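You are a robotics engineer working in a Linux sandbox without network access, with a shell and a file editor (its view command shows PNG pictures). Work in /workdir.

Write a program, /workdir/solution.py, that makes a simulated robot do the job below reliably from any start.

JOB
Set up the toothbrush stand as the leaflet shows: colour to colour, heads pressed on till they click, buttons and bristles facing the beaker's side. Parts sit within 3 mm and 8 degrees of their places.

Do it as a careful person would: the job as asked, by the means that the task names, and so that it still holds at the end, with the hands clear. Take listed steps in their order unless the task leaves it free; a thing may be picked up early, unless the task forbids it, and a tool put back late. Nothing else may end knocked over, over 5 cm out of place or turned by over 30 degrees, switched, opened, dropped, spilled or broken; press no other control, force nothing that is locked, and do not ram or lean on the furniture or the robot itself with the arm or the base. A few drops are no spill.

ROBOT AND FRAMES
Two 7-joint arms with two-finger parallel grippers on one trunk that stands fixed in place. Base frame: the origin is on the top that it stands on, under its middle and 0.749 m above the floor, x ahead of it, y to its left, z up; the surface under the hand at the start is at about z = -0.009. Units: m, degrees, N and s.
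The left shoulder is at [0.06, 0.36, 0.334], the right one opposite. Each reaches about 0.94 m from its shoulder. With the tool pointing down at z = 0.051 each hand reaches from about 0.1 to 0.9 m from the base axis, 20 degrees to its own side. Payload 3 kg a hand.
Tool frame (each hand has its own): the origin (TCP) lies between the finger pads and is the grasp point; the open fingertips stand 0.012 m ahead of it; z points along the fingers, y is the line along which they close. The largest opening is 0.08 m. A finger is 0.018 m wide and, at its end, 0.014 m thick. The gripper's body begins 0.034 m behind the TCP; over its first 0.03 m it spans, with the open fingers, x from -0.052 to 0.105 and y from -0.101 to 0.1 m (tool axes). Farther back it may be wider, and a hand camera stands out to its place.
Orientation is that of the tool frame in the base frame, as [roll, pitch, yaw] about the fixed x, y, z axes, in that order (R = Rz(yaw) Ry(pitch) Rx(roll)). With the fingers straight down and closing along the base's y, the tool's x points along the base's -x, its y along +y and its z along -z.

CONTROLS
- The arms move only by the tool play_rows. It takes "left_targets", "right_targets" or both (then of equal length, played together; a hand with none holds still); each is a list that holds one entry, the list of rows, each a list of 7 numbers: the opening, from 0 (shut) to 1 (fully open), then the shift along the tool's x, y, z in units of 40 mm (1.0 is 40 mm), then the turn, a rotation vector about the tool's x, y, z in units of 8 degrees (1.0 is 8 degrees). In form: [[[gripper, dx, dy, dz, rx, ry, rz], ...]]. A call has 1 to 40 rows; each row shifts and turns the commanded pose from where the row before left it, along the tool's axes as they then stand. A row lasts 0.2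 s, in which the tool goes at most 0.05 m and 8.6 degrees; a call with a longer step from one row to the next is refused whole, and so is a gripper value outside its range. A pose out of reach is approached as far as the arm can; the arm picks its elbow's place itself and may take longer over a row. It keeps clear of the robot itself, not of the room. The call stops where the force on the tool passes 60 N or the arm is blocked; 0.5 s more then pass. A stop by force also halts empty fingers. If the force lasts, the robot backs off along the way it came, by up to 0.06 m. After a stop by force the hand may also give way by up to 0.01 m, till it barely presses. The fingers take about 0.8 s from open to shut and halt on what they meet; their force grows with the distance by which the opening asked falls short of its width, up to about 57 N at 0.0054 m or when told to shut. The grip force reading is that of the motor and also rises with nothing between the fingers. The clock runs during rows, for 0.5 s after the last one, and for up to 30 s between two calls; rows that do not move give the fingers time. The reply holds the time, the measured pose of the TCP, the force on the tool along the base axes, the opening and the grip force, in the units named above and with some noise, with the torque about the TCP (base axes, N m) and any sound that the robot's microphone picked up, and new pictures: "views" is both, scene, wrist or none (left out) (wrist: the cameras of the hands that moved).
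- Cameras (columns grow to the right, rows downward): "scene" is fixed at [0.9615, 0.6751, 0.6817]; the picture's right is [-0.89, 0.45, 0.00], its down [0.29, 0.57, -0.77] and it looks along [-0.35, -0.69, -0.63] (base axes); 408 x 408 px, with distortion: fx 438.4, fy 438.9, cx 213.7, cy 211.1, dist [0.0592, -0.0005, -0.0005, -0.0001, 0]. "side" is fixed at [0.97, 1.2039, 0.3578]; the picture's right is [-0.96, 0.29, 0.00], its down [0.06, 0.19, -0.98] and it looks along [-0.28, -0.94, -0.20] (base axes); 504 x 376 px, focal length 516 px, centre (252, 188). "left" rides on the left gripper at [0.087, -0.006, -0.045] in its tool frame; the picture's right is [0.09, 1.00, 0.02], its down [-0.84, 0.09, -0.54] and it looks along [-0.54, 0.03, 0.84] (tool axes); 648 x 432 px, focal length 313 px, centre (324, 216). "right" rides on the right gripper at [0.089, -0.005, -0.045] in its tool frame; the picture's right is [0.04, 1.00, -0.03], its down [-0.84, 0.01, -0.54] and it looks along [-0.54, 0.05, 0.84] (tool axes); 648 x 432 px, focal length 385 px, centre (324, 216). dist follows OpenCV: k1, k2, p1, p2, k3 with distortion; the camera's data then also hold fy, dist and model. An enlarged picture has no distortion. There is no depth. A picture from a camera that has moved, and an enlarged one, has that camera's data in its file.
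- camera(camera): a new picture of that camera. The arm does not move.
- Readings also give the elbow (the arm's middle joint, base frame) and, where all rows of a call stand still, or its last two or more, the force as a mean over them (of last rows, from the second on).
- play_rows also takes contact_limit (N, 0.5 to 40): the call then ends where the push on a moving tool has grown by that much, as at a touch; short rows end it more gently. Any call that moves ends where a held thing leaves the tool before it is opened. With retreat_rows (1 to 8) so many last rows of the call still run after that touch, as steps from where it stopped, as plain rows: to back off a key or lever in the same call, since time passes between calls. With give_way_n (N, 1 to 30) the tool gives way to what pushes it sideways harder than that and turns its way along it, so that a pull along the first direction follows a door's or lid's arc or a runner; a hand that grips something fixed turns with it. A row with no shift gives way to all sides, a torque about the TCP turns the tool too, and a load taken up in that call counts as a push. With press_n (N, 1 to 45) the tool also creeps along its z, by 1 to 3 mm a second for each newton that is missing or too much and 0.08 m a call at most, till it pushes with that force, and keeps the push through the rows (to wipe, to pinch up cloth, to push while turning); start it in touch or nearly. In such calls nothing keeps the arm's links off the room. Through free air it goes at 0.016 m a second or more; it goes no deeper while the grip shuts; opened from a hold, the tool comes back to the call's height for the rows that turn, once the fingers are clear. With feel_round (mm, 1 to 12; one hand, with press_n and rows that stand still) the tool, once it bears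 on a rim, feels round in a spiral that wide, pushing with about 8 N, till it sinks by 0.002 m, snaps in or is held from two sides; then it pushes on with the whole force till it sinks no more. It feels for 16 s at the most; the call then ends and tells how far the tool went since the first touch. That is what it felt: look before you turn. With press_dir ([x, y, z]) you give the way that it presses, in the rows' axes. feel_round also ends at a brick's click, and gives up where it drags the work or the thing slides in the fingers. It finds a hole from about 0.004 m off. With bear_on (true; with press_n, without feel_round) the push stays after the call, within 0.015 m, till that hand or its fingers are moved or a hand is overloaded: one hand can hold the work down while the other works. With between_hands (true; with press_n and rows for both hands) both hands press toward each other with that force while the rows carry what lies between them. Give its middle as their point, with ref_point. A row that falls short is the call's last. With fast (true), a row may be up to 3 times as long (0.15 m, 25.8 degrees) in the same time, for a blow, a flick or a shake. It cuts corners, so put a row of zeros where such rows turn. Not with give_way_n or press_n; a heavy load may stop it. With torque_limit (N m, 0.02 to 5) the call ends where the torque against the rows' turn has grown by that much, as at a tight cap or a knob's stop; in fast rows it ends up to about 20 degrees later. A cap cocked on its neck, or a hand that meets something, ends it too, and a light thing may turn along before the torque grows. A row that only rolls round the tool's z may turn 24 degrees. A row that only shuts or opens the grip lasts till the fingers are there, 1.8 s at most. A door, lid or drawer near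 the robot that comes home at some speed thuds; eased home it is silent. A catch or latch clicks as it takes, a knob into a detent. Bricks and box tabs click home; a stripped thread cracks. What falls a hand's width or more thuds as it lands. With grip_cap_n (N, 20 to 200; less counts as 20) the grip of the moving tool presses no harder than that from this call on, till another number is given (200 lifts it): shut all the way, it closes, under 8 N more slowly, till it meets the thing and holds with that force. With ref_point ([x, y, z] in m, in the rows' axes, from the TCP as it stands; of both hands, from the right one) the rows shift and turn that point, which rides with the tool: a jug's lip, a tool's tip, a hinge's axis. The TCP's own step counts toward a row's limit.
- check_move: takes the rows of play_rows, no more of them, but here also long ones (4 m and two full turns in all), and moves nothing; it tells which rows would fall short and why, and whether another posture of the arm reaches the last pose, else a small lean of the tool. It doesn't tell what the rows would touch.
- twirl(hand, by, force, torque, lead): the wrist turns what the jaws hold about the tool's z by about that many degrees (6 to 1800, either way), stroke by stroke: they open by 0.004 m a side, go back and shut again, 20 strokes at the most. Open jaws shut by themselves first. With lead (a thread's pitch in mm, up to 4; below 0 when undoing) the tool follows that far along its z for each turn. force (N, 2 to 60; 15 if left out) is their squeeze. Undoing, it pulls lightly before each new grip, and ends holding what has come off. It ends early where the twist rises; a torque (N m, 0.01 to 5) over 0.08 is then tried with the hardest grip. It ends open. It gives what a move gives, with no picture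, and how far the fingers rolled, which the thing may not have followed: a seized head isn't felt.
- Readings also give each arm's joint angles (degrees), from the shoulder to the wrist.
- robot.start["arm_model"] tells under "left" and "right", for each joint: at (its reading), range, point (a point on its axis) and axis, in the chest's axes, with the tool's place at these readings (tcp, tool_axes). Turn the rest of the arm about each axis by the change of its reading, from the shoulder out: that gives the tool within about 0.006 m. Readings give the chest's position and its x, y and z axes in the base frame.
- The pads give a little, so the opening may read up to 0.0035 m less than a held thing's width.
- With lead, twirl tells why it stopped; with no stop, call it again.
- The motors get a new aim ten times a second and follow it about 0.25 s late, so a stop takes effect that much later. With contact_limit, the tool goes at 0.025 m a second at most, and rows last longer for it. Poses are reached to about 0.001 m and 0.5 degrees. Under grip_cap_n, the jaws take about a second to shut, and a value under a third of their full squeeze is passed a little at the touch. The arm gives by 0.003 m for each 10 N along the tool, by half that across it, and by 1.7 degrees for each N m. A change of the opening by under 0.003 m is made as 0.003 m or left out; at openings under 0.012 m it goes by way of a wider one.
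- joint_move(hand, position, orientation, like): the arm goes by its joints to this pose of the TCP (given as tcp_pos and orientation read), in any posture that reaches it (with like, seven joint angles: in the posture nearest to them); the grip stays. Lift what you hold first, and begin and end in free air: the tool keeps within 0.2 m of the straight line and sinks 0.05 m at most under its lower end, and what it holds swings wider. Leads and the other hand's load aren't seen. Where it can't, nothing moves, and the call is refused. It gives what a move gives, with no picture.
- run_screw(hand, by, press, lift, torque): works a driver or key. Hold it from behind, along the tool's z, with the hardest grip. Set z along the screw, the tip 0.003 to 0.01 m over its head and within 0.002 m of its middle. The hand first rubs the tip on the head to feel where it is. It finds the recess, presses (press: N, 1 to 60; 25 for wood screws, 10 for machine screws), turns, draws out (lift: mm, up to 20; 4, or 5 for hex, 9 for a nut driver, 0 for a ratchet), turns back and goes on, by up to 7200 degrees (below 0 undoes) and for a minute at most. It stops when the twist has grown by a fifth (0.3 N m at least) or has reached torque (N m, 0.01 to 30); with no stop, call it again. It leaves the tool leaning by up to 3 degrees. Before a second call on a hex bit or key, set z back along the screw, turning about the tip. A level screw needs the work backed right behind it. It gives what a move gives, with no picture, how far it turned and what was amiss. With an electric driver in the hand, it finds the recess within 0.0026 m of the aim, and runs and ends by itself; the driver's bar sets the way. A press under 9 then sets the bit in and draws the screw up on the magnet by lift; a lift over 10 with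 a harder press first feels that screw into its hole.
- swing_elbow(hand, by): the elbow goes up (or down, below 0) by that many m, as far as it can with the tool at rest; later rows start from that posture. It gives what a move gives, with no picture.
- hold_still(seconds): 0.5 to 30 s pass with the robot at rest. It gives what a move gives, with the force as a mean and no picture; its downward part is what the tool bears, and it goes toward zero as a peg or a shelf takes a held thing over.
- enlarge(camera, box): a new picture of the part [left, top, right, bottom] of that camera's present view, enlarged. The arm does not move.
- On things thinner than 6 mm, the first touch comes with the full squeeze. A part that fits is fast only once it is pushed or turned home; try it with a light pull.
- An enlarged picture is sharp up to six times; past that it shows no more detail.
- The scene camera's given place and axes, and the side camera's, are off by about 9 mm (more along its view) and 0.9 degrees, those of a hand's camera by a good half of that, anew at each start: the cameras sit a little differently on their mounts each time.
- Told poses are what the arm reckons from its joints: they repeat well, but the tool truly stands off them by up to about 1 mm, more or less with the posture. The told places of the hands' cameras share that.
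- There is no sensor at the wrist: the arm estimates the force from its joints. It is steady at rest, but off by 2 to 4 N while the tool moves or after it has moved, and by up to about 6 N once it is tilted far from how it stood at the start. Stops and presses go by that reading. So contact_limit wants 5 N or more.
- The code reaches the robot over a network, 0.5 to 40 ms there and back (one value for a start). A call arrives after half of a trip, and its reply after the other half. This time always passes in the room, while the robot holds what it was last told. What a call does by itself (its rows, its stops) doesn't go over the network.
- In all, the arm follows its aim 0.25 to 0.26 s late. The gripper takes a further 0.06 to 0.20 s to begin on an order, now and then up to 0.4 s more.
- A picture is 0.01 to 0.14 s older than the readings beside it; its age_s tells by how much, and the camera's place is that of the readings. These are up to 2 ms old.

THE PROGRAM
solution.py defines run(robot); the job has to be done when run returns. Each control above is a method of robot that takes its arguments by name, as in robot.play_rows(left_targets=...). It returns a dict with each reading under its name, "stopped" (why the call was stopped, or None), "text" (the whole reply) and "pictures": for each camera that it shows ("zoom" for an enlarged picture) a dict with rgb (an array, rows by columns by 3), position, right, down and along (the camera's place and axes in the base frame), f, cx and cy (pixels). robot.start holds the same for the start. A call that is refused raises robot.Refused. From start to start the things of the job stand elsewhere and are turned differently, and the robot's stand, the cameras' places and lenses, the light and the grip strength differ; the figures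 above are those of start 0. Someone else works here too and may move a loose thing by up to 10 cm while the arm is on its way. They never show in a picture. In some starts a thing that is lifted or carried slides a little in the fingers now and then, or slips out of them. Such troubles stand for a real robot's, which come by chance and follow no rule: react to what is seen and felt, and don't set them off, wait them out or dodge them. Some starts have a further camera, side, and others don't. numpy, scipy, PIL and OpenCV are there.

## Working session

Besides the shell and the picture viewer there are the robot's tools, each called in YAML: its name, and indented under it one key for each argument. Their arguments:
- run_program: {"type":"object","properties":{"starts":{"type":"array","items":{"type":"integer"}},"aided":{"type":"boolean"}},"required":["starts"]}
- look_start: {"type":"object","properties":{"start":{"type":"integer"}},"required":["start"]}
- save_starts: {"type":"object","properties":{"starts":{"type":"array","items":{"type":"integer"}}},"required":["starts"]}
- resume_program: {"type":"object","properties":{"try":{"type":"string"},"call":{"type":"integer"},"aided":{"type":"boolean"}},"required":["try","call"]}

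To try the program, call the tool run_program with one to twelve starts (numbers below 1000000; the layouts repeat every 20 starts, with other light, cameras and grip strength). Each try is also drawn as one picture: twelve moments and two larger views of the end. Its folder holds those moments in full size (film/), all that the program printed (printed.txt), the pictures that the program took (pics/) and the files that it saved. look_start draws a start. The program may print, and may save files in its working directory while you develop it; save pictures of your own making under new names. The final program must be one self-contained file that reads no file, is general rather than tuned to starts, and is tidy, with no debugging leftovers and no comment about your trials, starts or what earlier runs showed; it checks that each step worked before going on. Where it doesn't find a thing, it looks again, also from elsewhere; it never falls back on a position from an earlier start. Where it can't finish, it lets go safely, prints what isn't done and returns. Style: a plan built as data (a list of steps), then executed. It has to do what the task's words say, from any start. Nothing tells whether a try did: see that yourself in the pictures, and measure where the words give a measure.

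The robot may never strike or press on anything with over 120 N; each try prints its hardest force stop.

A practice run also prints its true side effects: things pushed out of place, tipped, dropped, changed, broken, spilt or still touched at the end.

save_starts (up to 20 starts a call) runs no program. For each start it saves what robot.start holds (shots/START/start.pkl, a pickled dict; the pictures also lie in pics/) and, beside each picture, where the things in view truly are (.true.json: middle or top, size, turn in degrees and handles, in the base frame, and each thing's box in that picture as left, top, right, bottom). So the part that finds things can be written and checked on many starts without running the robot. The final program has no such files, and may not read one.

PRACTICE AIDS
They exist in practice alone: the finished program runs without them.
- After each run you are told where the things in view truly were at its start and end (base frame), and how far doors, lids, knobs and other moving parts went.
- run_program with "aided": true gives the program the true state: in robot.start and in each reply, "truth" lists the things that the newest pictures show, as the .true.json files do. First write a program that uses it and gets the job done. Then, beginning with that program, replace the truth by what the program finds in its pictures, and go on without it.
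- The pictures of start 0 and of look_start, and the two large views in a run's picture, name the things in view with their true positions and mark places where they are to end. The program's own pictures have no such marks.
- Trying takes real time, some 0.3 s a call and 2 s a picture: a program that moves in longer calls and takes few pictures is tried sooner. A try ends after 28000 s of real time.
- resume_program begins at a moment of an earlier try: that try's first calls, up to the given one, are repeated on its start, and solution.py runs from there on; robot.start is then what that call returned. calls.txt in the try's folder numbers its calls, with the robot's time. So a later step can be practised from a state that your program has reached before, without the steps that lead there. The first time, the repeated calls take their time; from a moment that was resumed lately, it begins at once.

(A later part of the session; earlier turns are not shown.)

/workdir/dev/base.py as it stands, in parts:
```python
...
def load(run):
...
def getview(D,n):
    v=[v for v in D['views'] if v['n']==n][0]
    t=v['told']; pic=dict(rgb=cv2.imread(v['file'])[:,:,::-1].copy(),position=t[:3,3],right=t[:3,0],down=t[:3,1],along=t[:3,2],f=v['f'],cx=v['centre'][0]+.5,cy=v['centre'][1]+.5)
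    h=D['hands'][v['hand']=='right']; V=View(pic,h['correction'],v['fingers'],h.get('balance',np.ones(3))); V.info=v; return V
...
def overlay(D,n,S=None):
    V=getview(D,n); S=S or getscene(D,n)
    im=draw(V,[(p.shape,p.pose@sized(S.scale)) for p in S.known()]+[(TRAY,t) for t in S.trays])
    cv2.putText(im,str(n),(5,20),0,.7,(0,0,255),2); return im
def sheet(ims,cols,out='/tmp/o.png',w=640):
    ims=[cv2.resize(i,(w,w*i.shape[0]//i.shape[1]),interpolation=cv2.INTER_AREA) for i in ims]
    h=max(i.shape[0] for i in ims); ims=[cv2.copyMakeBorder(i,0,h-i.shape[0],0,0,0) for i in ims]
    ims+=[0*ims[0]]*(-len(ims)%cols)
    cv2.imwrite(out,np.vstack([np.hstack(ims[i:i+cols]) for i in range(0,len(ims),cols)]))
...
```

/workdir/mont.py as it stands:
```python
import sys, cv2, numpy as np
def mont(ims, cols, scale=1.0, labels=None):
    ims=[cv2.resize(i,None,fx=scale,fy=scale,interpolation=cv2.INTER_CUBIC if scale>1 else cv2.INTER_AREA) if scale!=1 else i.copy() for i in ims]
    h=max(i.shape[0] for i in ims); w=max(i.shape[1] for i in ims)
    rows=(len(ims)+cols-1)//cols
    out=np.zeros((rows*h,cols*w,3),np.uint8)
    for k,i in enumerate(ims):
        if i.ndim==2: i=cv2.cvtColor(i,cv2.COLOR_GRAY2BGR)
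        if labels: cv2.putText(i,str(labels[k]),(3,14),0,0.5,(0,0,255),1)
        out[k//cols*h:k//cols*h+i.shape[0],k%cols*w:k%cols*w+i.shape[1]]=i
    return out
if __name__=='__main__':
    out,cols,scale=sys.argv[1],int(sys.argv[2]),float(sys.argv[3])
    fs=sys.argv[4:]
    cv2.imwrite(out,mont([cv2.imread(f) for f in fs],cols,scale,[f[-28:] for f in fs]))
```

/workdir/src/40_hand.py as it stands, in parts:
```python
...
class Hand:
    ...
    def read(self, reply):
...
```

```bash
cd /workdir && cat src/50_plan.py; cat src/00_head.py
```

```text
# ---------------------------------------------------------------- grasps and routes

Grasp = namedtuple("Grasp", "cost hand part hold opening")

# The turns about its axis after which a part looks the same, and the force to hold it with.
SYMMETRY = {"handle": 360, "ring": 15, "head": 360, "beaker": 15, "tube": 180}
SQUEEZE = {"handle": 200, "ring": 200, "head": 200, "beaker": 22, "tube": 20}
HOVER, TRIAL_SHIFT, RAKE_DEPTH = 0.06, 0.014, 0.004
BARRED = 100


def gaps(poses, points, boxes):
    """For each tool pose, how far the nearest point stays from the boxes; below zero if it is inside."""
    reach = np.abs(boxes).max() + 0.06
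    points = points[np.all((points > poses[:, :3, 3].min(0) - reach) & (points < poses[:, :3, 3].max(0) + reach), 1)]
    middle, half = np.mean(boxes, 1)[..., None], np.diff(boxes, axis=1)[:, 0, :, None] / 2
    low, high = np.min(boxes, (0, 1)) - 0.04, np.max(boxes, (0, 1)) + 0.04
    found = []
    for pose in poses:
        local = (points - pose[:3, 3]) @ pose[:3, :3]
        local = local[np.all((local > low) & (local < high), 1)].T.copy()
        found.append((np.abs(local - middle) - half).max(1).min(initial=0.04))
    return np.array(found)


def crowding(gap, wanted, least):
    """The cost of a gap: nothing from the wanted width on, barred under the least."""
    return BARRED * (gap < least) + 4 * (np.maximum(wanted - gap, 0) / (wanted - least)) ** 2


def release(part, opening):
    """The opening at which a part is let go: for a head, so wide that its brush, however turned, cannot hang on a finger."""
    return max(opening, 0.035) if part.kind == "head" else opening


def finger_corners(opening):
    return np.concatenate([corners_of(box) for box in hand_boxes(opening)[[0, 3]]])


class Planner:
    """Chooses grasps, places, viewpoints and routes that keep the arms clear of the scene."""

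    def __init__(self, scene, hands, reaches):
        self.scene, self.hands, self.reaches = scene, hands, reaches
        self.failed = []

    def arm_gaps(self, hand, poses):
        """How far the wrist and forearm, which are wider than high, stay from the table and the things on it."""
        wrist, forearm = hand.posture(poses)[:2]
        aside = 0.06 * unit(np.cross(forearm, poses[:, :3, 2]))
        balls = np.array([wrist + aside, wrist - aside, wrist - 0.14 * forearm + aside, wrist - 0.14 * forearm - aside, wrist])
        tree = cKDTree(np.r_[self.scene.things(hand.load), self.scene.ledges()][::3])
        return np.minimum(tree.query(balls)[0], balls[..., 2] - self.scene.table).min(0) - 0.07

    def arm_cost(self, hand, poses):
        strain = np.max([hand.strain(shift(z=z) @ poses) for z in (0, 0.08, 0.16)], 0)
        return BARRED * (strain > 1.1) + 1.5 * strain ** 2 + crowding(self.arm_gaps(hand, poses), 0.025, 0.0)

    def room_cost(self, poses, opening, things):
        """The cost of the hand's nearness to things, ledges and the ground."""
        boxes = hand_boxes(opening)
        corners = np.concatenate([corners_of(box) for box in boxes[6:]])
        corners = np.array([carry(pose, corners) for pose in poses])
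        return (crowding(gaps(poses, things, boxes), 8 * MM, 1.2 * MM)
                + crowding(gaps(poses, self.scene.ledges(), boxes), 4 * MM, 0.8 * MM)
                + crowding((corners[..., 2] - self.scene.ground(corners)).min(1), 9 * MM, 2 * MM))

    def sight_cost(self, hand, poses, points, things):
        """The cost of things that stand between the hand's camera and a point."""
        eyes = (poses @ hand.mount)[:, None, :3, 3]
        lines = eyes + np.linspace(0, 0.85, 30)[:, None] * (np.reshape(points, (-1, 1, 3)) - eyes)
        return 2 * ramp(cKDTree(things).query(lines, distance_upper_bound=0.02)[0].min(1), 0.016, 0.004)

    def approaches(self, part):
        """Ways to come at a part, each with its cost and the tool's pose in the part's frame."""
        def hold(height, spin, aside=0, lean=0):
            return shift(z=height) @ turn(z=spin) @ shift(aside) @ turn(y=lean) @ TOOL_DOWN

        scale, kind = self.scene.scale, part.kind
        if part.lying():
            top = heading(part.pose[2, :2])
            heights = {"handle": range(45, 110, 12), "ring": (4.5,), "head": (10, 17, 24, 44), "beaker": (35, 50, 62),
                       "tube": range(35, 100, 12)}[kind]
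            by_faces = [(4 + back / 8 + abs(x) / 4, hold(4.5 * scale, top, 0, 90) @ turn(z=roll) @ shift(x * MM, 0, -back * MM))
                        for roll in (-90, 90) for x in (0, -4, 4) for back in (6, 11, 15) if kind == "ring"]
            return by_faces + [(abs(lean - 62) / 25 + abs(z - np.median(heights)) / 30, hold(z * scale, top + flip, 0, lean * sign))
                               for z in heights for lean in (45, 55, 65, 75, 90, 115) for flip, sign in ((0, 1), (180, -1))]
        z = {"handle": SHAFT_TOP * scale - 29.5 * MM, "ring": 4.5 * scale, "head": NECK_TOP * scale - 7 * MM,
             "beaker": 60 * scale, "tube": 124 * scale - 20 * MM}[kind]
        if self.scene.caught(part):
            inward = heading(self.scene.inward(self.scene.middle(part)) @ part.pose[:3, :3])
            return [(abs(a) / 20, hold(z, inward + side + a)) for side in (-90, 90) for a in range(-24, 25, 6)]
        leans = {"ring": (0, -12, 12, -24, 24, -35, 35), "beaker": (0, -12, 12), "tube": (0, -15, 15)}.get(kind, (0,))
        shifts = {"ring": (-5.5, -3, 3, 5.5), "head": (-4, 4)}.get(kind, ())
        slants = [(0, lean) for lean in leans] + [(x * MM, 0) for x in shifts]
        turns = np.arange(0.0, 360, 90 if kind == "tube" else 15)
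        if SYMMETRY[kind] < 90 and self.scene.trays:
            turns += heading((inverse(part.pose) @ self.scene.nearest_tray(part))[:3, 0])
        # Fingers that meet an oval handle or the rim of a brush askew tend to twist it.
        askew = np.abs(np.sin(np.radians(2 * turns))) * (kind in ("handle", "head"))
        return [(abs(lean) / 20 + abs(x) * 150 + 1.6 * twist, hold(z, a, x, lean))
                for a, twist in zip(turns, askew) for x, lean in slants]

    def holds(self, part, without=()):
        """Ways to hold a part: their costs with the room that they need, the tool's poses in the part's frame, the openings."""
        skin, floor, found = part.shape.skin * self.scene.scale, self.scene.skin(part)[:, 2].min(), []
        for cost, hold in self.approaches(part):
            local = carry(inverse(hold), skin)
            width = 2 * np.abs(local[(np.abs(local[:, 0]) < 11 * MM) & (local[:, 2] < 13 * MM), 1]).max()
            tips = carry(part.pose @ hold, finger_corners(width + 7 * MM))
            hold = shift(*max(floor + 1.5 * MM - tips[:, 2].min(), 0) * part.pose[2, :3]) @ hold
            held = self.thickness(part, inverse(hold)) > (0.75 * width if part.lying() else 0)
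            cost += BARRED * (not held or gaps(hold[None], skin, hand_boxes(width)[6:])[0] < 2 * MM)
            found += [(cost, hold, width + 7 * MM), (cost + 1.5, hold, width + 3.5 * MM)]
        costs, holds, openings = (np.array(v) for v in zip(*found))
        things = self.scene.things(part, *without)
        pinched = things if self.scene.caught(part) else np.r_[things, self.scene.ledges()]
        for opening in np.unique(openings.round(4)):
            alike = openings.round(4) == opening
            costs[alike] += self.room_cost(part.pose @ holds[alike], opening, things)
            between = np.array([[(-9 * MM, -opening / 2, 0), (9 * MM, opening / 2, FINGERTIP)]])
            costs[alike] += BARRED * (gaps(part.pose @ holds[alike], pinched, between) < 0)
        if self.scene.caught(part):
            levered = np.array([self.levering(part, pose)[-1] for pose in part.pose @ holds])
            for aside in (0 * UP, -TRIAL_SHIFT * self.scene.inward(self.scene.middle(part))):
                costs += crowding(gaps(shift(*aside) @ levered, things, hand_boxes(openings[0])), 10 * MM, 4 * MM)
        return costs, holds, openings

    def levering(self, ring, pose):
        """Tool poses that tilt slowly over the fingertip that is in the tray."""
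        side = np.sign(self.scene.inward(self.scene.middle(ring)) @ pose[:3, 1])
        pivot = shift(0, 0.0145 * side, FINGERTIP)
        return [pose @ pivot @ turn(x=angle * side) @ inverse(pivot) for angle in np.r_[0:3:0.5, 3:15:0.08]]

    def cornered(self, part):
        """Whether a part is a ring beside which a tray's rims leave no room for the fingers."""
        return part.kind == "ring" and part.tilt() < 10 and self.holds(part, self.scene.known())[0].min() >= BARRED

    def rakes(self, ring, without=()):
        """As holds, for ways to set a corner of a fingertip in a ring's hole."""
        hole = shift(z=ring.shape.height * self.scene.scale - RAKE_DEPTH)
        holds = np.array([hole @ turn(z=a) @ TOOL_DOWN @ turn(24 * side, 35) @ shift(9 * MM, -54 * MM * side, -FINGERTIP)
                          for a in range(0, 360, 15) for side in (-1, 1)])
        costs = self.room_cost(ring.pose @ holds, FULL_OPENING, self.scene.things(ring, *without))
        return costs, holds, np.full(len(holds), FULL_OPENING)

    def open_ground(self, ring):
        """The pose near a ring in which it has most room, as a list of one."""
        tree = cKDTree(np.r_[self.scene.things(ring), self.scene.ledges()][:, :2])
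        way = max(circle(0.025, 0, 24), key=lambda way: tree.query(ring.pose[:2, 3] + np.outer((0.3, 0.6, 1), way[:2]))[0].sum())
        return (shift(*way) @ ring.pose)[None]

    def thickness(self, part, held):
        """How thick a part is between the pads."""
        local = carry(held, part.shape.skin * self.scene.scale)
        between = local[(np.abs(local[:, 0]) < 8 * MM) & (np.abs(local[:, 2] - 3 * MM) < 7.5 * MM), 1]
        return np.ptp(between) if len(between) else 0.0

    def seats(self, part):
        return np.array([self.scene.seat(part) @ turn(z=a) for a in range(0, 360, SYMMETRY[part.kind])])

    def spots(self, part, tilt):
        """Poses in which a part could be left on the bare table: upright, or tilted so that an arm can then stand it up."""
        spots, things = self.scene.spots, self.scene.things(part)
        half = max(0.03, bool(tilt) * part.shape.height * self.scene.scale / 2)
        for points, room in ((things, half + 0.03), (self.scene.ledges(), half + 0.01)):
            spots = spots[cKDTree(points[:, :2]).query(spots[:, :2])[0] > room]
        spots = spots[self.scene.ground(spots) == self.scene.table]
        if not tilt or not len(spots):
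            return np.reshape([shift(*spot) @ turn(z=a) for spot in spots for a in range(0, 360, 30)], (-1, 4, 4))
        rest = turn(y=tilt - part.tilt()) @ turn(z=-heading(part.pose[:3, 2])) @ part.pose
        rest = shift(*-self.scene.middle(part, rest)[:2], -self.scene.skin(part, rest)[:, 2].min()) @ rest
        places, costs = [], []
        for hand in self.hands:
            facing = np.array([shift(*spot) @ turn(z=heading(hand.shoulder - spot)) for spot in spots])
            poses = facing @ shift(z=0.02) @ turn(y=18) @ turn(z=180) @ TOOL_DOWN
            places += list(facing @ rest)
            costs += list(self.arm_cost(hand, poses) + self.room_cost(poses, 0.05, things))
        return np.array(places)[np.array(costs) < min(costs) + 1]

    def goal(self, hand, part, hold, opening, goals):
        """The easiest of the goals for a part held in that way, with its cost."""
        if not len(goals):
            return np.inf, None
        poses, opening = goals @ hold, release(part, opening)
        cramped = ramp(cKDTree(self.scene.things(part)[:, :2]).query(goals[:, :2, 3])[0], 0.11, 0.06)
        way = 2 * distance(goals[:, :3, 3], part.pose[:3, 3]) + 2 * (cramped - cramped.min())
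        way += np.abs(hand.posture(poses)[3] - hand.posture(part.pose @ hold)[3]) / 400
        best = np.argsort(way + 1.5 * hand.strain(poses) ** 2)[:40]
        carrier = self.scene.parts.get(("handle", part.colour)), self.scene.parts.get(("ring", part.colour))
        things = self.scene.things(part, *[other for other in carrier if other and other.seated])
        cost = (way[best] + self.arm_cost(hand, poses[best]) + self.room_cost(poses[best], opening, things)
                + self.sight_cost(hand, shift(z=0.04) @ poses[best], goals[best, :3, 3] + 0.03 * UP, things))
        cost += BARRED * (carry(poses[0], finger_corners(opening))[:, 2].min() < self.scene.table - 0.5 * MM)
        return cost.min(), goals[best[np.argmin(cost)]]

    def grasp(self, part, goals, hands=None, without=(), raking=False):
        """The best way to take a part to one of the goals, or None."""
        def route(hold, goal):
            return [shift(z=z) @ pose @ hold for pose in (part.pose, goal) for z in (0.15, 0, 0.15)]

        costs, holds, openings = (self.rakes if raking else self.holds)(part, without)
        things, poses = self.scene.things(part, *without), part.pose @ holds
        for failed in self.failed:
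            costs += 1.5 * (turns_between(poses, failed) < 10) * (distance(poses[:, :3, 3], failed[:3, 3]) < 0.01)
        options = []
        for hand in hands or self.hands:
            own = (costs + self.arm_cost(hand, poses) + max(0.0, -3 * hand.side * part.pose[1, 3])
                   + self.sight_cost(hand, poses @ shift(z=-HOVER), self.scene.middle(part), things))
            if hands:
                own += turns_between(poses, hand.aim) > 10
            options += [Grasp(cost, hand, part, hold, opening) for cost, hold, opening in zip(own, holds, openings)]
        best = None
        for option in sorted(options, key=lambda option: option.cost):
            if option.cost >= (best.cost - 0.6 if best else BARRED):
                break
            cost, goal = self.goal(option.hand, part, option.hold, option.opening, goals)
            if option.cost + cost < (best.cost if best else BARRED) and self.reaches(option.hand, route(option.hold, goal)):
                best = option._replace(cost=option.cost + cost)
        return best

    def blockers(self, part, goals):
        """The fewest loose parts that have to go before a part can be taken."""
        blockers = [other for other in self.scene.known(part) if not other.seated]
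        blockers.sort(key=lambda other: distance(self.scene.skin(other)[:, :2], self.scene.middle(part)[:2]).min())
        del blockers[6:]
        if not self.grasp(part, goals, without=blockers):
            return []
        for other in blockers[::-1]:
            if self.grasp(part, goals, without=[one for one in blockers if one is not other]):
                blockers.remove(other)
        return blockers

    def boxes(self, hand):
        """Boxes round a hand and what it holds."""
        boxes = hand_boxes(max(hand.width, hand.opening))
        if not hand.load:
            return boxes
        skin = self.scene.skin(hand.load, hand.held)
        return np.r_[boxes, [[skin.min(0), skin.max(0)]]]

    def route(self, hand, target):
        """A way to the target that bends round the shoulder and rises just high enough to clear everything."""
        boxes = self.boxes(hand)
        corners = np.concatenate([corners_of(box) for box in boxes])
        points = np.r_[self.scene.things(hand.load), self.scene.ledges()]
        radius = min(0.45, *[distance(pose[:2, 3], hand.shoulder[:2]) for pose in (hand.aim, target)])
        for level in min(hand.aim[2, 3], target[2, 3]) + np.arange(0, 0.4, 0.02):
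            ends = [shift(z=max(level - pose[2, 3], 0)) @ pose for pose in (hand.aim, target)]
            crossing = np.array(hand.path(ends, 0.035)[len(hand.path(ends[:1], 0.035)) - 1:])
            outward = crossing[:, :2, 3] - hand.shoulder[:2]
            crossing[:, :2, 3] += unit(outward) * np.maximum(radius - distance(outward, 0), 0)[:, None]
            lowest = min(carry(pose, corners)[:, 2].min() for pose in crossing)
            if min(gaps(crossing, points, boxes).min(), lowest - self.scene.table) > 0.025 and self.arm_gaps(hand, crossing).min() > 0:
                break
        return [ends[0], *crossing, ends[1], target]
"""Sets up the toothbrush stand: handles, marker rings, brush heads, beaker and toothpaste."""
import copy
import itertools
from collections import Counter, namedtuple
from contextlib import suppress

import cv2
import numpy as np
from scipy.optimize import least_squares
from scipy.spatial import cKDTree
from scipy.spatial.transform import Rotation

MM = 0.001
UP = np.array([0.0, 0.0, 1.0])


class Setback(Exception):
    """A step did not go as planned."""


# ---------------------------------------------------------------- geometry

def unit(v):
    v = np.asarray(v, float)
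    return v / np.maximum(np.linalg.norm(v, axis=-1, keepdims=True), 1e-12)


def dot(a, b):
    return (a * b).sum(-1, keepdims=True)


def across(v, axis):
    """The part of a vector that is square to an axis."""
    return v - axis * dot(v, axis)


def wrap(angle, period=360.0):
    return (angle + period / 2) % period - period / 2


def heading(v):
    return np.degrees(np.arctan2(v[1], v[0]))


def angle_between(a, b):
    return np.degrees(np.arccos(np.clip(unit(a) @ unit(b), -1, 1)))


def frame(origin=(0, 0, 0), axes=np.eye(3)):
    pose = np.eye(4)
    pose[:3, :3], pose[:3, 3] = axes, origin
    return pose


def shift(x=0.0, y=0.0, z=0.0):
    return frame((x, y, z))


def turn(x=0.0, y=0.0, z=0.0):
    """The turn by a rotation vector in degrees."""
    return frame(axes=cv2.Rodrigues(np.radians([x, y, z], dtype=float))[0])


def turn_of(pose):
    return Rotation.from_matrix(pose[:3, :3]).as_rotvec(degrees=True)


def turns_between(poses, other):
    """By how many degrees each of some poses is turned against another."""
    return np.degrees(np.arccos(np.clip(((poses[..., :3, :3] * other[:3, :3]).sum((-2, -1)) - 1) / 2, -1, 1)))


def upright(pose):
    return shift(*pose[:3, 3]) @ turn(z=heading(pose[:3, 0]))


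def nudge(six):
    return shift(*six[:3]) @ turn(*six[3:6])


def carry(pose, points):
    return np.asarray(points) @ pose[:3, :3].T + pose[:3, 3]


def sized(factor):
    return np.diag([factor, factor, factor, 1.0])


def distance(a, b):
    return np.linalg.norm(np.subtract(a, b), axis=-1)


def ramp(x, low, high):
    return np.clip((x - low) / (high - low), 0, 1)


inverse = np.linalg.inv
```

```bash
cd /workdir && cat src/35_scene.py
```

```text
# ---------------------------------------------------------------- the scene

class Part:
    """A loose part of the set. Its pose is None while its place is not known."""

    def __init__(self, kind, colour):
        self.kind, self.colour, self.shape = kind, colour, SHAPES[kind]
        self.pose, self.last, self.hue, self.seated = None, None, 44.0, False
        self.paint = colour if colour in PAINTS else "warm"

    def __str__(self):
        return f"{self.kind} ({self.colour})" if self.colour else self.kind

    def looks(self, lying=False):
        looks = (LYING_LOOKS if lying else LOOKS)[self.kind]
        return [(self.paint if paint == "own" else paint, weight, points) for paint, weight, points in looks]

    def tilt(self):
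        return angle_between(self.pose[:3, 2], UP)

    def lying(self):
        return self.tilt() > 45

    def rests(self):
        """The tilts at which it may be set down, the best first. A ring that is left aslant drops flat."""
        return [0] + ([45] * (self.kind == "ring") + [self.tilt()]) * int(self.lying())

    def lose(self):
        self.last, self.pose, self.seated = self.pose[:3, 3], None, False

    def swap(self, other):
        self.pose, self.hue, other.pose, other.hue = other.pose, other.hue, self.pose, self.hue


class Scene:
    """What is known of the table: the stand, the parts, and the trays and leaflet that are in the way."""

    def __init__(self, parts, stand, scale, stand_views):
        self.parts, self.stand, self.scale = parts, stand, scale
        self.table = stand[2, 3] - STAND_HEIGHT * scale
        self.trays, self.walls, self.edge = [], [], None
        self.leaflet = self.spots = np.zeros((0, 3))
        top = grid(np.linspace(-66, 66, 34), np.linspace(-118, 118, 60), [0])
        holes = [(x, y, 16) for x, y in SOCKETS] + list(WELLS.values())
        self.top = scale * top[np.all([np.hypot(top[:, 0] - x, top[:, 1] - y) > r + 1 for x, y, r in holes], 0)]
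        hues = [hue_at(stand_views, self.on_stand(oval(x, y, 17, 19)[0])) for x, y in SOCKETS]
        self.order = min(itertools.permutations(COLOURS),
                         key=lambda order: sum(wrap(hue - HUES[colour]) ** 2 for hue, colour in zip(hues, order)))

    def on_stand(self, points):
        return carry(self.stand @ sized(self.scale), points)

    def seat(self, part):
        """The pose in which a part is to end."""
        if part.kind in STATIONS:
            place = carry(self.parts["handle", part.colour].pose, UP * STATIONS[part.kind] * self.scale)
            return frame(place, self.stand[:3, :3])
        place = WELLS[part.kind] if part.kind in WELLS else SOCKETS[self.order.index(part.colour)]
        return self.stand @ shift(*self.scale * np.array([*place[:2], -DEPTHS[part.kind]]))

    def carries(self, part):
        return part.kind == "handle" and self.parts["ring", part.colour].seated

    def skin(self, part, pose=None):
        return carry(part.pose if pose is None else pose, part.shape.skin * self.scale)

    def middle(self, part, pose=None):
        return carry(part.pose if pose is None else pose, UP * part.shape.height * self.scale / 2)

    def reversed(self, part, pose):
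        """The pose with the part's ends changed over."""
        return pose @ shift(z=part.shape.height * self.scale) @ turn(x=180)

    def known(self, *left_out):
        return [part for part in self.parts.values() if part.pose is not None and part not in left_out]

    def things(self, *left_out):
        """Points on everything that a touch could upset."""
        return np.concatenate([self.leaflet] + [self.skin(part) for part in self.known(*left_out)])

    def ledges(self):
        """Points on the trays' rims and pegs and on the stand's top."""
        return np.concatenate([carry(self.stand, self.top)] + [carry(tray, TRAY_LEDGES) for tray in self.trays])

    def ground(self, points):
        """The height of the table, tray or stand under each point."""
        height = np.full(np.shape(points)[:-1], self.table)
        surfaces = [(tray, TRAY_HALF, self.table + TRAY_FLOOR) for tray in self.trays]
        for placed, half, level in surfaces + [(self.stand @ sized(self.scale), STAND_HALF, self.stand[2, 3])]:
            height[np.all(np.abs(carry(inverse(placed), points)[..., :2]) < half, -1)] = level
        return height

    def inward(self, place):
        """From a place on a tray's rim, the way into the tray; None elsewhere."""
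        for tray in self.trays:
            local, inner = carry(inverse(tray), place)[:2], np.subtract(TRAY_HALF, 12)
            way = np.clip(local, -inner, inner) - local
            if 2 < np.linalg.norm(way) < 18 and place[2] < self.table + 0.02:
                return unit(tray[:3, :2] @ way)
        return None

    def caught(self, part):
        """Whether a part is a ring that sits across a tray's rim, and may cling to it."""
        inward = self.inward(self.middle(part)) if part.kind == "ring" else None
        return inward is not None and abs(inward @ part.pose[:3, 2]) < 0.7

    def nearest_tray(self, part):
        return min(self.trays, key=lambda tray: distance(tray[:3, 3], part.pose[:3, 3]))

    def riders(self, ring):
        """The tall parts that a jerk of the tray would topple, if the ring is caught on it."""
        tall = [part for part in self.known() if part.kind != "ring" and not part.seated and not part.lying()]
        return [part for part in tall if self.caught(ring)
                and np.all(np.abs(carry(inverse(self.nearest_tray(ring)), part.pose[:3, 3])[:2]) < np.add(TRAY_HALF, 38))]

    def overview(self, views):
        self.cover(views)
        return Chart(views, (-0.1, -0.8), (1.0, 0.8), 0.005)

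    def follow_stand(self, views):
        """Finds the stand anew if it has been moved, and takes its parts along; returns whether it is seen."""
        def fitted(pose, slack):
            def to_camera(x, view):
                k = 3 + 2 * views.index(view)
                return shift(*x[k:k + 2]) @ inverse(view.pose) @ pose @ shift(*x[:2]) @ turn(z=x[2]) @ sized(self.scale)

            spread = [slack, slack, 500 * slack] + [0.6 * MM] * (2 * len(views))
            x, share, _ = align_widely(views, STAND, to_camera, spread, slack, 4, 0.7)
            return pose @ shift(*x[:2]) @ turn(z=x[2]), share

        self.cover(views)
        pose, share = fitted(self.stand, 0.003)
        if share < 0.55:
            self.cover(views, *self.known())
            found = find_stand(views, self.stand[2, 3])
            if not found:
                return False
            pose = fitted(shift(z=self.stand[2, 3] - found[0][2, 3]) @ upright(found[0]), 0.005)[0]
        note("follow stand %.2f" % share, (pose[:3, 3] - self.stand[:3, 3]) * 1e3, turn_of(inverse(self.stand) @ pose))
        if distance(carry(pose, self.top), carry(self.stand, self.top)).max() > 2.5 * MM:
            for part in self.known():
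                part.pose = pose @ inverse(self.stand) @ part.pose if part.seated else part.pose
            self.stand = pose
        return True

    def find_leaflet(self, views):
        self.leaflet, self.walls = np.zeros((0, 3)), []
        width = np.linspace(-190, 190, 7)
        looks = [("pale", 1.0, np.r_[grid([-10], width, [0]), grid([-60, -120], [-190, 190], [0])]),
                 ("pale", -1.0, np.r_[grid([20], width, [0]), grid([-20, -60], [-235, 235], [0])])]
        placings = [shift(z=self.table + 0.004) @ turn(z=a) @ turn(y=LEAFLET_SLOPE) for a in range(-88, 90, 4)]
        score, pose = self.overview(views).find(looks, MM, placings, 1, 0.1)[0]

        def board(x):
            foot = shift(x[0], x[1]) @ frame(pose[:3, 3]) @ turn(z=x[2])
            return foot @ frame(axes=pose[:3, :3]) @ turn(y=x[3]) @ sized(MM * (1 + x[4]))

        if score > 0.3:
            x = align_widely(views, LEAFLET, lambda x, view: inverse(view.pose) @ board(x),
                             [0.01, 0.01, 3, 3, 0.04], 0.01, 2, 0.7)[0]
            self.leaflet = carry(board(x), grid(np.linspace(-300, 0, 21), np.linspace(-210, 210, 29), [2]))
            self.walls = [self.leaflet]

    def find_trays(self, views):
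        """Finds the trays in the views; those out of sight stay as they were last seen."""
        looks = [("table", 1.0, border(148, 120)), ("table", -1.0, border(102, 80)), ("pale", -0.5, border(60, 40))]
        placings = [shift(z=self.table + TRAY_RIM) @ turn(z=heading(self.stand[:3, 0]) + a) for a in range(-88, 90, 4)]
        taken, found = np.r_[self.leaflet, self.stand[None, :3, 3]][:, :2], []
        guesses = self.overview(views).find(looks, MM, placings, 4, 0.18)
        masks = [view.painted("table") for view in views]
        for _, pose in guesses:
            def tray(x, pose=pose):
                return pose @ shift(x[0], x[1]) @ turn(z=x[2]) @ np.diag([MM * (1 + x[3]), MM * (1 + x[4]), MM, 1])

            rim = carry(pose, border(*TRAY_HALF) * MM)
            in_view = np.mean([view.shows(view.project(rim)) for view in views]) > (0.75 if self.trays else 0.3)
            if in_view and len(found) < 2 and distance(taken, pose[:2, 3]).min() > 0.1:
                x, share, _ = align_widely(masks, TRAY, lambda x, view: inverse(view.pose) @ tray(x),
                                           [0.01, 0.01, 4, 0.06, 0.06], 0.012, 4)
                note("tray", "%.2f" % share, tray(x)[:3, 3] * 1e3)
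                found += [tray(x)] * int(share > 0.52)
        kept = [old for old in self.trays if all(distance(old[:3, 3], new[:3, 3]) > 0.18 for new in found)]
        self.trays = (found + kept)[:2]

    def find_table(self, views):
        """Finds the table's outline and the bare places on it."""
        chart = self.overview(views)
        bare = cv2.erode(np.uint8(chart.layer("table", self.table) > 0.35), np.ones((5, 5)))
        labels = cv2.connectedComponents(bare)[1]
        bare = np.uint8(np.bincount(labels.ravel(), bare.ravel())[labels] * chart.cell ** 2 > 0.03)
        inside = [np.argwhere(bare) * chart.cell + chart.low, self.ledges()[:, :2]]
        self.edge = cv2.convexHull(np.float32(np.concatenate(inside)))
        spots = np.argwhere(cv2.erode(bare, np.ones((13, 13)))[::6, ::6]) * 6 * chart.cell + chart.low
        self.spots = np.c_[spots, np.full(len(spots), self.table)][spots[:, 0] > 0.15]

    def fit(self, part, pose, views, spread, reach, tries=0, pivot=None):
        """The part's pose near the given one, and the share of its outline that the views confirm."""
        pivot = frame(self.middle(part, pose), pose[:3, :3]) if pivot is None else pivot
        local = inverse(pivot) @ pose
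        slack = [0.6 * MM] * (2 * len(views) if len(views) > 1 else 0)

        def to_camera(x, view):
            k = 6 + 2 * views.index(view)
            return shift(*x[k:k + 2]) @ inverse(view.pose) @ pivot @ nudge(x) @ local @ sized(self.scale)

        x, share, _ = align_widely(views, part.shape, to_camera, [*spread, *slack], reach, tries, 0.8)
        return pivot @ nudge(x) @ local, share

    def settle(self, part, view):
        """Takes a part that seems nearly upright in a view to stand flat, and to rest on the ground if it is near to it."""
        middle, flat = self.middle(part), upright(part.pose)
        if part.tilt() < (6 if part.kind == "ring" else 2.5) or self.caught(part):
            part.pose = shift(*middle - self.middle(part, flat)) @ flat
        sight, rise = middle - view.pose[:3, 3], self.ground(middle) - self.skin(part)[:, 2].min()
        if -3.5 * MM < rise < 8 * MM if part.lying() else -3.5 * MM < rise < 2.5 * MM and part.tilt() < 1 and not self.caught(part):
            part.pose = shift(*sight * rise / min(sight[2], -0.03)) @ part.pose
        if part.kind == "ring" and part.lying():
            # Its faces look alike. The top points away from a rim off which it has tipped; else the nearer face will do.
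            ledge = self.ledges()[np.argmin(distance(self.ledges(), middle))]
            if (middle - ledge if distance(middle, ledge) < 0.025 else -middle) @ part.pose[:3, 2] < 0:
                part.pose = self.reversed(part, part.pose)

    def cover(self, views, *left_out):
        points = np.concatenate([self.things(*left_out), carry(self.stand, self.top)])
        for view in views:
            view.hide(points, self.walls)

    def likeness(self, part, pose, views):
        """How well the paints agree with the part being in that pose."""
        total = 0.0
        for paint, weight, points in part.looks(pose[2, 2] < 0.7):
            points = carry(pose @ sized(self.scale), points)
            found = np.concatenate([sample(view.paint(paint), view.project(points))
                                    [view.sees(carry(inverse(view.pose), points))] for view in views])
            total += weight * found.sum() / (len(found) + 0.5)
        if part.kind == "ring":
            total *= ramp(np.mean([self.near_wall(part, pose, view) for view in views]), 0.1, 0.5)
        return total

    def near_wall(self, ring, pose, view):
        """How much of a ring's colour is on its near side, where a handle without it shows its white collar."""
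        facing = pose @ turn(z=heading(carry(inverse(pose), view.pose[:3, 3])))
        points = carry(facing @ sized(self.scale), grid([7.2], [-2, 0, 2], [5.5, 7.5]))
        return sample(view.paint(ring.paint), view.project(points)).mean()

    def panel_turn(self, pose, views):
        """The turn about a handle's axis that best explains where its white panel is seen, and how much that gains."""
        angles = np.arange(0, 360, 5)
        heights = np.array([10, 18, 104, 110, 31, 38, 45, 52, 59, 66, 72, 93])[:, None]
        points, normals = printed(SHAPES["handle"].lofts[0], heights, angles)
        points, normals = carry(pose @ sized(self.scale), points), normals @ pose[:3, :3].T
        white = np.zeros(len(angles))
        for view in views:
            seen = view.sees(carry(inverse(view.pose), points).reshape(-1, 3)).reshape(points.shape[:2])
            weight = seen * ramp((unit(view.pose[:3, 3] - points) * normals).sum(-1), 0.12, 0.6)
            strength = sample(view.paint("strength"), view.project(points))
            if weight.sum() > 3:
                body = np.percentile(strength[weight > 0], 85)
                white += (weight * (ramp(strength, 0.65 * body + 1e-3, 0.4 * body) - 0.4))[4:].mean(0)
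        matches = (np.abs(wrap(angles - angles[:, None])) < 35) @ white / 13
        return wrap(angles[np.argmax(matches)]), matches.max() - matches[0]

    def measure(self, part, pose, views, spread, reach, tries, pivot=None):
        """As fit, but a handle is also turned to where its panel is seen."""
        pose, share = self.fit(part, pose, views, spread, reach, tries, pivot)
        if part.kind == "handle":
            angle, gain = self.panel_turn(pose, views)
            note("   panel", angle, "%.2f" % gain)
            if gain > (0.12 if len(views) == 1 else 0.04):
                return self.fit(part, pose @ turn(z=angle), views, [*spread[:5], 5], reach, tries, pivot)
        return pose, share

    def verify(self, part, views, spread, reach):
        """Measures a part where it is thought to be, though a head may have twisted; returns None if it is not there."""
        def merit(fit):
            return fit[1] + 0.15 * self.likeness(part, fit[0], views) - min(turns_between(fit[0], part.pose), 60) / 1500

        fits = [self.measure(part, part.pose, views, spread, reach, 8 // len(views))]
        if part.kind == "head":
            twists = (10, 25) if fits[0][1] > 0.8 else (10, 25, 45, 70, 100, 130, 165)
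            fits += [self.fit(part, fits[0][0] @ turn(z=way * twist), views, [*spread[:5], 8], reach)
                     for twist in twists for way in (-1, 1)]
            fits = [self.fit(part, max(fits, key=merit)[0], views, spread, reach / 3)]
        pose, share = fits[0]
        likeness = self.likeness(part, pose, views)
        note("look", part, "%.2f %.2f" % (share, likeness), (pose[:3, 3] - part.pose[:3, 3]) * 1e3, turn_of(inverse(part.pose) @ pose))
        return pose if share > 0.6 - 0.1 * len(views) and likeness > 0.1 else None

    def shown(self, part, pose, views, least=0.4):
        """Those of the views that show enough of a part, the sharpest first."""
        views = [view for view in views if view.sees(carry(inverse(view.pose), self.skin(part, pose))).mean() > least]
        return sorted(views, key=lambda view: distance(view.pose[:3, 3], pose[:3, 3]) / view.f)

    def examine(self, part, pose, views):
        """Refines a guess of a part's pose; returns how convincing it is, and the pose."""
        lean = 5 if pose[2, 2] < 0.998 or part.kind in ("ring", "beaker") else 1
        spread = [0.003, 0.003, 0.002, lean, lean, 12]
        guesses = [pose, self.reversed(part, pose)][:1 + (part.kind == "beaker" and pose[2, 2] < 0.7)]
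        fits = [self.measure(part, guess, views, spread, 0.003, 8 if len(views) == 1 else 2) for guess in guesses]
        pose, share = max(fits, key=lambda fit: fit[1])
        return share * min(1.0, self.likeness(part, pose, views) / 0.45), pose

    def placings(self, part, lying):
        """The ways in which a part may rest on the table, a tray or the stand."""
        turns = {"head": range(0, 360, 30), "tube": range(0, 180, 15)}.get(part.kind, [0])
        level = self.table + TRAY_FLOOR * 0.7
        if not lying:
            return [shift(z=level) @ turn(z=a) for a in turns]
        levels, rolls = [level, self.stand[2, 3]], [180] if part.kind == "head" else turns[::3]
        side = [shift(z=z + LYING[part.kind] * self.scale) @ turn(z=a) @ turn(y=-90) @ turn(z=roll)
                for z in levels for a in range(0, 360, 10) for roll in rolls]
        return side + [shift(z=levels[1]) @ turn(z=a) for a in turns]

    def search(self, views, centre, closer, thorough):
        """Checks the loose parts round a place, then looks there for the missing ones; if thorough, also for fallen ones.

        closer(points, margin) gives an enlarged view of some points.
        """
        for part in self.known():
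            self.cover(views, part)
            showing = self.shown(part, part.pose, views, 0.6)
            if not part.seated and len(showing) > 1 and self.examine(part, part.pose, showing[:4])[0] < 0.55:
                note("lost", part)
                part.lose()
        sought = [part for part in self.parts.values() if part.pose is None]
        bands = self.on_stand(np.concatenate([oval(x, y, 17, 19)[0] for x, y in SOCKETS]))
        for lying, kind in itertools.product((False, True)[:1 + thorough], ("handle", "tube", "beaker", "head", "ring")):
            missing = [part for part in sought if part.kind == kind and part.pose is None]
            if missing:
                for view in views:
                    view.hide(np.concatenate([self.things(), bands]), self.walls)
                chart = Chart(views, centre[:2] - 0.28, centre[:2] + 0.28, 0.002)
                refuted = []
                for part in missing:
                    self.find(part, chart, lying, closer, refuted if kind == "head" else [])
        for part in sought:
            if part.kind == "handle" and part.pose is not None:
                self.cover(views, part)
                angle, gain = self.panel_turn(part.pose, self.shown(part, part.pose, views, 0.2))
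                part.pose = part.pose @ turn(z=angle * (gain > 0.1))
        for kind in ("handle", "ring"):
            orange, yellow = self.parts[kind, "orange"], self.parts[kind, "yellow"]
            if orange.hue > yellow.hue and not (orange.seated or yellow.seated):
                orange.swap(yellow)

    def vacant(self, part, pose):
        """Whether a part could be there: over the table, and in no other thing."""
        middle, skin = self.middle(part, pose), cKDTree(self.skin(part, pose))
        if any(np.median(skin.query(self.skin(other))[0]) < 4 * MM for other in self.known() if other.kind == part.kind):
            return False
        return (cv2.pointPolygonTest(self.edge, middle[:2].tolist(), True) > -0.03
                and middle[2] > self.ground(middle) - 0.012 and np.all(distance(self.things(), middle) > 0.0035))

    def in_seat(self, part, views):
        """A guess (score, pose) that a part which was last seen near its seat is in it, if that looks likely."""
        if part.last is None or part.kind in STATIONS and not self.parts["handle", part.colour].seated:
            return []
        seat = self.seat(part) @ shift(z=14 * self.scale * (part.kind == "head"))
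        poses = [seat @ turn(z=a) for a in range(0, 360, 20)]
        score, pose = max(((self.likeness(part, pose, views), pose) for pose in poses), key=lambda guess: guess[0])
        return [(score, pose)] if score > 0.25 and distance(part.last, seat[:3, 3]) < 0.1 else []

    def find(self, part, chart, lying, closer, refuted):
        self.cover(chart.views)
        centred = shift(z=-part.shape.height * self.scale / 2)
        placings = [shift(*(p @ centred)[:2, 3]) @ p for p in self.placings(part, lying)]
        guesses = [(score, guess) for score, guess in chart.find(part.looks(lying), self.scale, placings, 9, 0.014)
                   if score > 0.25 and self.vacant(part, guess)]
        for score, guess in self.in_seat(part, chart.views) + guesses[:5]:
            views = self.shown(part, guess, chart.views)[:4]
            if len(views) < 2 or score in refuted:
                continue
            quality, pose = self.examine(part, guess, views)
            note(" ", part, "%.2f" % score, "%.2f" % quality, pose[:3, 3] * 1e3, pose[2, 2].round(2))
            needed = 0.7
            if quality > 0.35 and (quality < 0.75 or lying or part.kind in STATIONS):
                close = closer(self.skin(part, pose), 0.015)
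                self.cover([close])
                if self.shown(part, pose, [close]):
                    views, needed = [close], 0.6
                    quality, pose = self.examine(part, pose, views)
                    note("     closer %.2f" % quality, pose[:3, 3] * 1e3, pose[2, 2].round(2))
            if quality > needed and self.vacant(part, pose):
                part.pose = pose
                self.settle(part, views[0])
                part.hue = hue_at(chart.views, carry(pose @ sized(self.scale), part.looks()[0][2]))
                return
            refuted.append(score)
```

```bash
cd /workdir && cat dev/base.py; ls runs | tail -8; ls runs/054_start301; ls runs/054_start301/pics | sed -n 130,145p; sed -n 315,336p runs/054_start301/calls.txt
```

```text
import glob,pickle,sys,time,json,os
sys.path.insert(0,'/workdir')
from mont import mont
for _f in sorted(glob.glob('/workdir/src/*.py')): exec(compile(open(_f).read(),_f,'exec'))
np.set_printoptions(precision=2,suppress=True,linewidth=170)
def draw(view,items,scale=1):
    im=cv2.resize(view.rgb[:,:,::-1].copy(),None,fx=scale,fy=scale,interpolation=cv2.INTER_CUBIC)
    for shape,pose in items:
        _,px,n=outline(view,shape,inverse(view.pose)@pose)
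        for p in (px+0.5)*scale-0.5: cv2.circle(im,tuple(np.round(p*8).astype(int)),8,(0,255,0),-1,cv2.LINE_AA,3)
    return im
NOTES=[]
def note(*a): NOTES.append(' '.join(str(x) for x in a))
def mkparts(): return {(k,c):Part(k,c) for k,c in [(k,c) for k in('handle','ring','head') for c in COLOURS]+[('beaker',None),('tube',None)]}
def mkview(l,c=np.eye(4),w=.08): return View(l['pic'],c,[carry(l['pose'],corners_of(b+np.array([[-1],[1]])*MM)) for b in hand_boxes(w)[:6]])
NAMES={'handle':'toothbrush handle','ring':'marker ring','head':'brush head','beaker':'rinsing beaker','tube':'travel toothpaste'}
def errors(S,T):
    o=[]
    for (k,c),p in S.parts.items():
        ts=[t for t in T if t['name']==NAMES[k]]
        if p.pose is None: o.append(f'{p} MISSING'); continue
        m=S.middle(p)+(p.pose[:3,0]*1.5*S.scale if k=='head' else 0)
        t=ts[COLOURS.index(c)] if k in('handle','ring') and len(ts)==4 else min(ts,key=lambda t:np.linalg.norm(m-t['centre']))
        e=(m-t['centre'])*1e3; y=wrap(heading(p.pose[:3,1])-t['yaw'],180 if k=='tube' else 360) if k in('handle','head','tube') else 0
        if np.abs(e).max()>2.2 or abs(y)>8 or abs(p.tilt()-t['tilt'])>5: o.append(f'{p} {e} yaw {y:.0f} tilt {p.tilt():.0f}/{t["tilt"]}')
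    return o
def load(run):
    D=pickle.load(open(f'/workdir/runs/{run}/data.pkl','rb')); fs=sorted(glob.glob(f'/workdir/runs/{run}/pics/*_zoom.png'),key=lambda f:int(os.path.basename(f).split('_')[0]))
    for v,f in zip(D['views'],fs): v['file']=f
    D['n0']=n0=[v['n'] for v in D['views'] if v['stand'] is not None][0]
    if 'balance' not in D['hands'][0]:
        S=getscene(D,n0)
        for h,name in zip(D['hands'],('left','right')):
            V=[getview(D,k) for k in range(n0-12,n0)]; c=colour_at([v for v in V if v.info['hand']==name],S.on_stand(circle(10,-8)+(*WELLS['beaker'][:2],0)))/STAND_TINT
            h['balance']=c[1]/c
    return D
def getview(D,n):
    v=[v for v in D['views'] if v['n']==n][0]
    t=v['told']; pic=dict(rgb=cv2.imread(v['file'])[:,:,::-1].copy(),position=t[:3,3],right=t[:3,0],down=t[:3,1],along=t[:3,2],f=v['f'],cx=v['centre'][0]+.5,cy=v['centre'][1]+.5)
    h=D['hands'][v['hand']=='right']; V=View(pic,h['correction'],v['fingers'],h.get('balance',np.ones(3))); V.info=v; return V
def getscene(D,n):
    v=[v for v in D['views'] if v['n']==n][0]
    S=Scene.__new__(Scene); vars(S).update(D['scene']); S.parts=mkparts()
    for k,(p,s,h) in v['parts'].items(): S.parts[k].pose,S.parts[k].seated,S.parts[k].hue=p,s,h
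    if v['stand'] is not None: S.stand=v['stand']
    if v.get('trays') is not None: S.trays=v['trays']
    return S
def overlay(D,n,S=None):
    V=getview(D,n); S=S or getscene(D,n)
    im=draw(V,[(p.shape,p.pose@sized(S.scale)) for p in S.known()]+[(TRAY,t) for t in S.trays])
    cv2.putText(im,str(n),(5,20),0,.7,(0,0,255),2); return im
def sheet(ims,cols,out='/tmp/o.png',w=640):
    ims=[cv2.resize(i,(w,w*i.shape[0]//i.shape[1]),interpolation=cv2.INTER_AREA) for i in ims]
    h=max(i.shape[0] for i in ims); ims=[cv2.copyMakeBorder(i,0,h-i.shape[0],0,0,0) for i in ims]
    ims+=[0*ims[0]]*(-len(ims)%cols)
    cv2.imwrite(out,np.vstack([np.hstack(ims[i:i+cols]) for i in range(0,len(ims),cols)]))
class FakeRobot:
    class Refused(Exception): pass
    def __init__(s,n=0): s.start=pickle.load(open(f'/workdir/shots/{n}/start.pkl','rb'))
    def check_move(s,**k): return dict(text='ok')
def getjob(D,n):
    j=Job(FakeRobot(0)); S=getscene(D,n); j.parts=S.parts; j.scene=S
    for h,d in zip(j.hands,D['hands']):
        h.mount,h.shoulder,h.correction=d['mount'],d['shoulder'],d['correction']; h.aim=h.pose=shift(.45,.47*h.side,.43)@TOOL_DOWN
    j.planner=Planner(S,j.hands,lambda *a:True); return j
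def plan_view(S,extra=(),out='/tmp/o.png'):
    im=np.full((600,1100,3),255,np.uint8); px=lambda p:(int(550-p[1]*650),int(620-p[0]*650))
    for pts,c,r in((S.things(),(0,0,255),1),(S.ledges(),(0,0,0),1),(S.spots,(255,0,0),2),*extra):
        for p in pts: cv2.circle(im,px(p),r,c,-1)
    cv2.polylines(im,[np.array([px(p) for p in S.edge[:,0]])],True,(120,120,120)); cv2.imwrite(out,im)
def arm_points(name,joints,n=0):
    st=pickle.load(open(f'/workdir/shots/{n}/start.pkl','rb')); m=st['arm_model'][name]; T=shift(*st['chest position']); out=[]
    for at,p,ax,q in zip(m['at'],m['point'],m['axis'],joints):
        out.append(carry(T,p)); T=T@shift(*p)@turn(*np.array(ax)*(q-at))@shift(*-np.array(p))
    return np.array(out+[carry(T,m['tcp'])])
052_start317
053_start306
054_start301
054_start304
054_start309
054_start314
054_start317
054_start318
calls.txt
data.pkl
film
film.png
log.txt
pics
printed.txt
solution.py
296_zoom.png
304_zoom.json
304_zoom.png
312_zoom.json
312_zoom.png
320_zoom.json
320_zoom.png
329_zoom.json
329_zoom.png
338_zoom.json
338_zoom.png
346_zoom.json
346_zoom.png
353_zoom.json
353_zoom.png
361_zoom.json
315 459.0 s enlarge
316 459.3 s check_move
317 460.8 s play_rows
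318 463.2 s play_rows
319 464.3 s play_rows
320 465.8 s play_rows
321 465.9 s check_move
322 469.4 s play_rows
323 469.5 s enlarge
324 471.4 s play_rows
325 473.1 s play_rows
326 475.6 s play_rows
327 477.7 s play_rows
328 480.6 s play_rows
329 482.2 s play_rows
330 483.7 s play_rows
331 485.8 s play_rows
332 487.1 s play_rows
333 489.4 s play_rows
334 489.5 s enlarge
335 490.3 s check_move
336 490.5 s check_move
```

```bash
cd /workdir && cat > /tmp/a.py <<'E'
exec(open('dev/base.py').read())
D=load('054_start301')
ims=[overlay(D,n) for n in (68,69,70)]+[getview(D,n).rgb[:,:,::-1] for n in (68,69,70)]
sheet(ims,3)
for v in D['views']:
    if v['n'] in (67,68,69,70):
        print(v['n'],[ (t['name'],t['centre'],t['yaw'],t['tilt']) for t in (v.get('truth') or []) if 'head' in t['name'] or 'handle' in t['name']])
E
python3 /tmp/a.py
```

```text
67 [('toothbrush handle', [0.473, -0.156, 0.078], 87.0, 0), ('toothbrush handle', [0.476, -0.097, 0.078], 87.0, 0), ('toothbrush handle', [0.478, -0.038, 0.078], 87.0, 0), ('toothbrush handle', [0.482, 0.022, 0.078], 87.0, 0), ('brush head', [0.505, 0.089, 0.034], 31.0, 0), ('brush head', [0.514, 0.163, 0.034], 119.0, 0), ('brush head', [0.474, -0.156, 0.169], 87.0, 0), ('brush head', [0.477, -0.096, 0.169], 87.0, 1)]
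68 [('toothbrush handle', [0.473, -0.156, 0.078], 87.0, 0), ('toothbrush handle', [0.476, -0.097, 0.078], 87.0, 0), ('toothbrush handle', [0.478, -0.038, 0.078], 87.0, 0), ('toothbrush handle', [0.482, 0.022, 0.078], 87.0, 0), ('brush head', [0.505, 0.089, 0.034], 31.0, 0), ('brush head', [0.514, 0.163, 0.034], 119.0, 0), ('brush head', [0.474, -0.156, 0.169], 87.0, 0), ('brush head', [0.477, -0.096, 0.169], 87.0, 1), ('brush head tray', [0.528, 0.184, 0.002], 87.0, 0)]
69 [('toothbrush handle', [0.473, -0.156, 0.078], 87.0, 0), ('toothbrush handle', [0.476, -0.097, 0.078], 87.0, 0), ('toothbrush handle', [0.478, -0.038, 0.078], 87.0, 0), ('toothbrush handle', [0.482, 0.022, 0.078], 87.0, 0), ('brush head', [0.505, 0.089, 0.034], 31.0, 0), ('brush head', [0.481, -0.038, 0.21], 87.0, 0), ('brush head', [0.474, -0.156, 0.169], 87.0, 0), ('brush head', [0.477, -0.096, 0.169], 87.0, 1)]
70 [('toothbrush handle', [0.473, -0.157, 0.078], 87.0, 0), ('toothbrush handle', [0.476, -0.097, 0.078], 87.0, 0), ('toothbrush handle', [0.478, -0.037, 0.078], 87.0, 0), ('toothbrush handle', [0.482, 0.022, 0.078], 87.0, 0), ('brush head', [0.505, 0.089, 0.034], 31.0, 0), ('brush head', [0.378, -0.024, 0.002], -13.0, 90), ('brush head', [0.474, -0.157, 0.169], 87.0, 0), ('brush head', [0.477, -0.097, 0.169], 87.0, 0)]
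```

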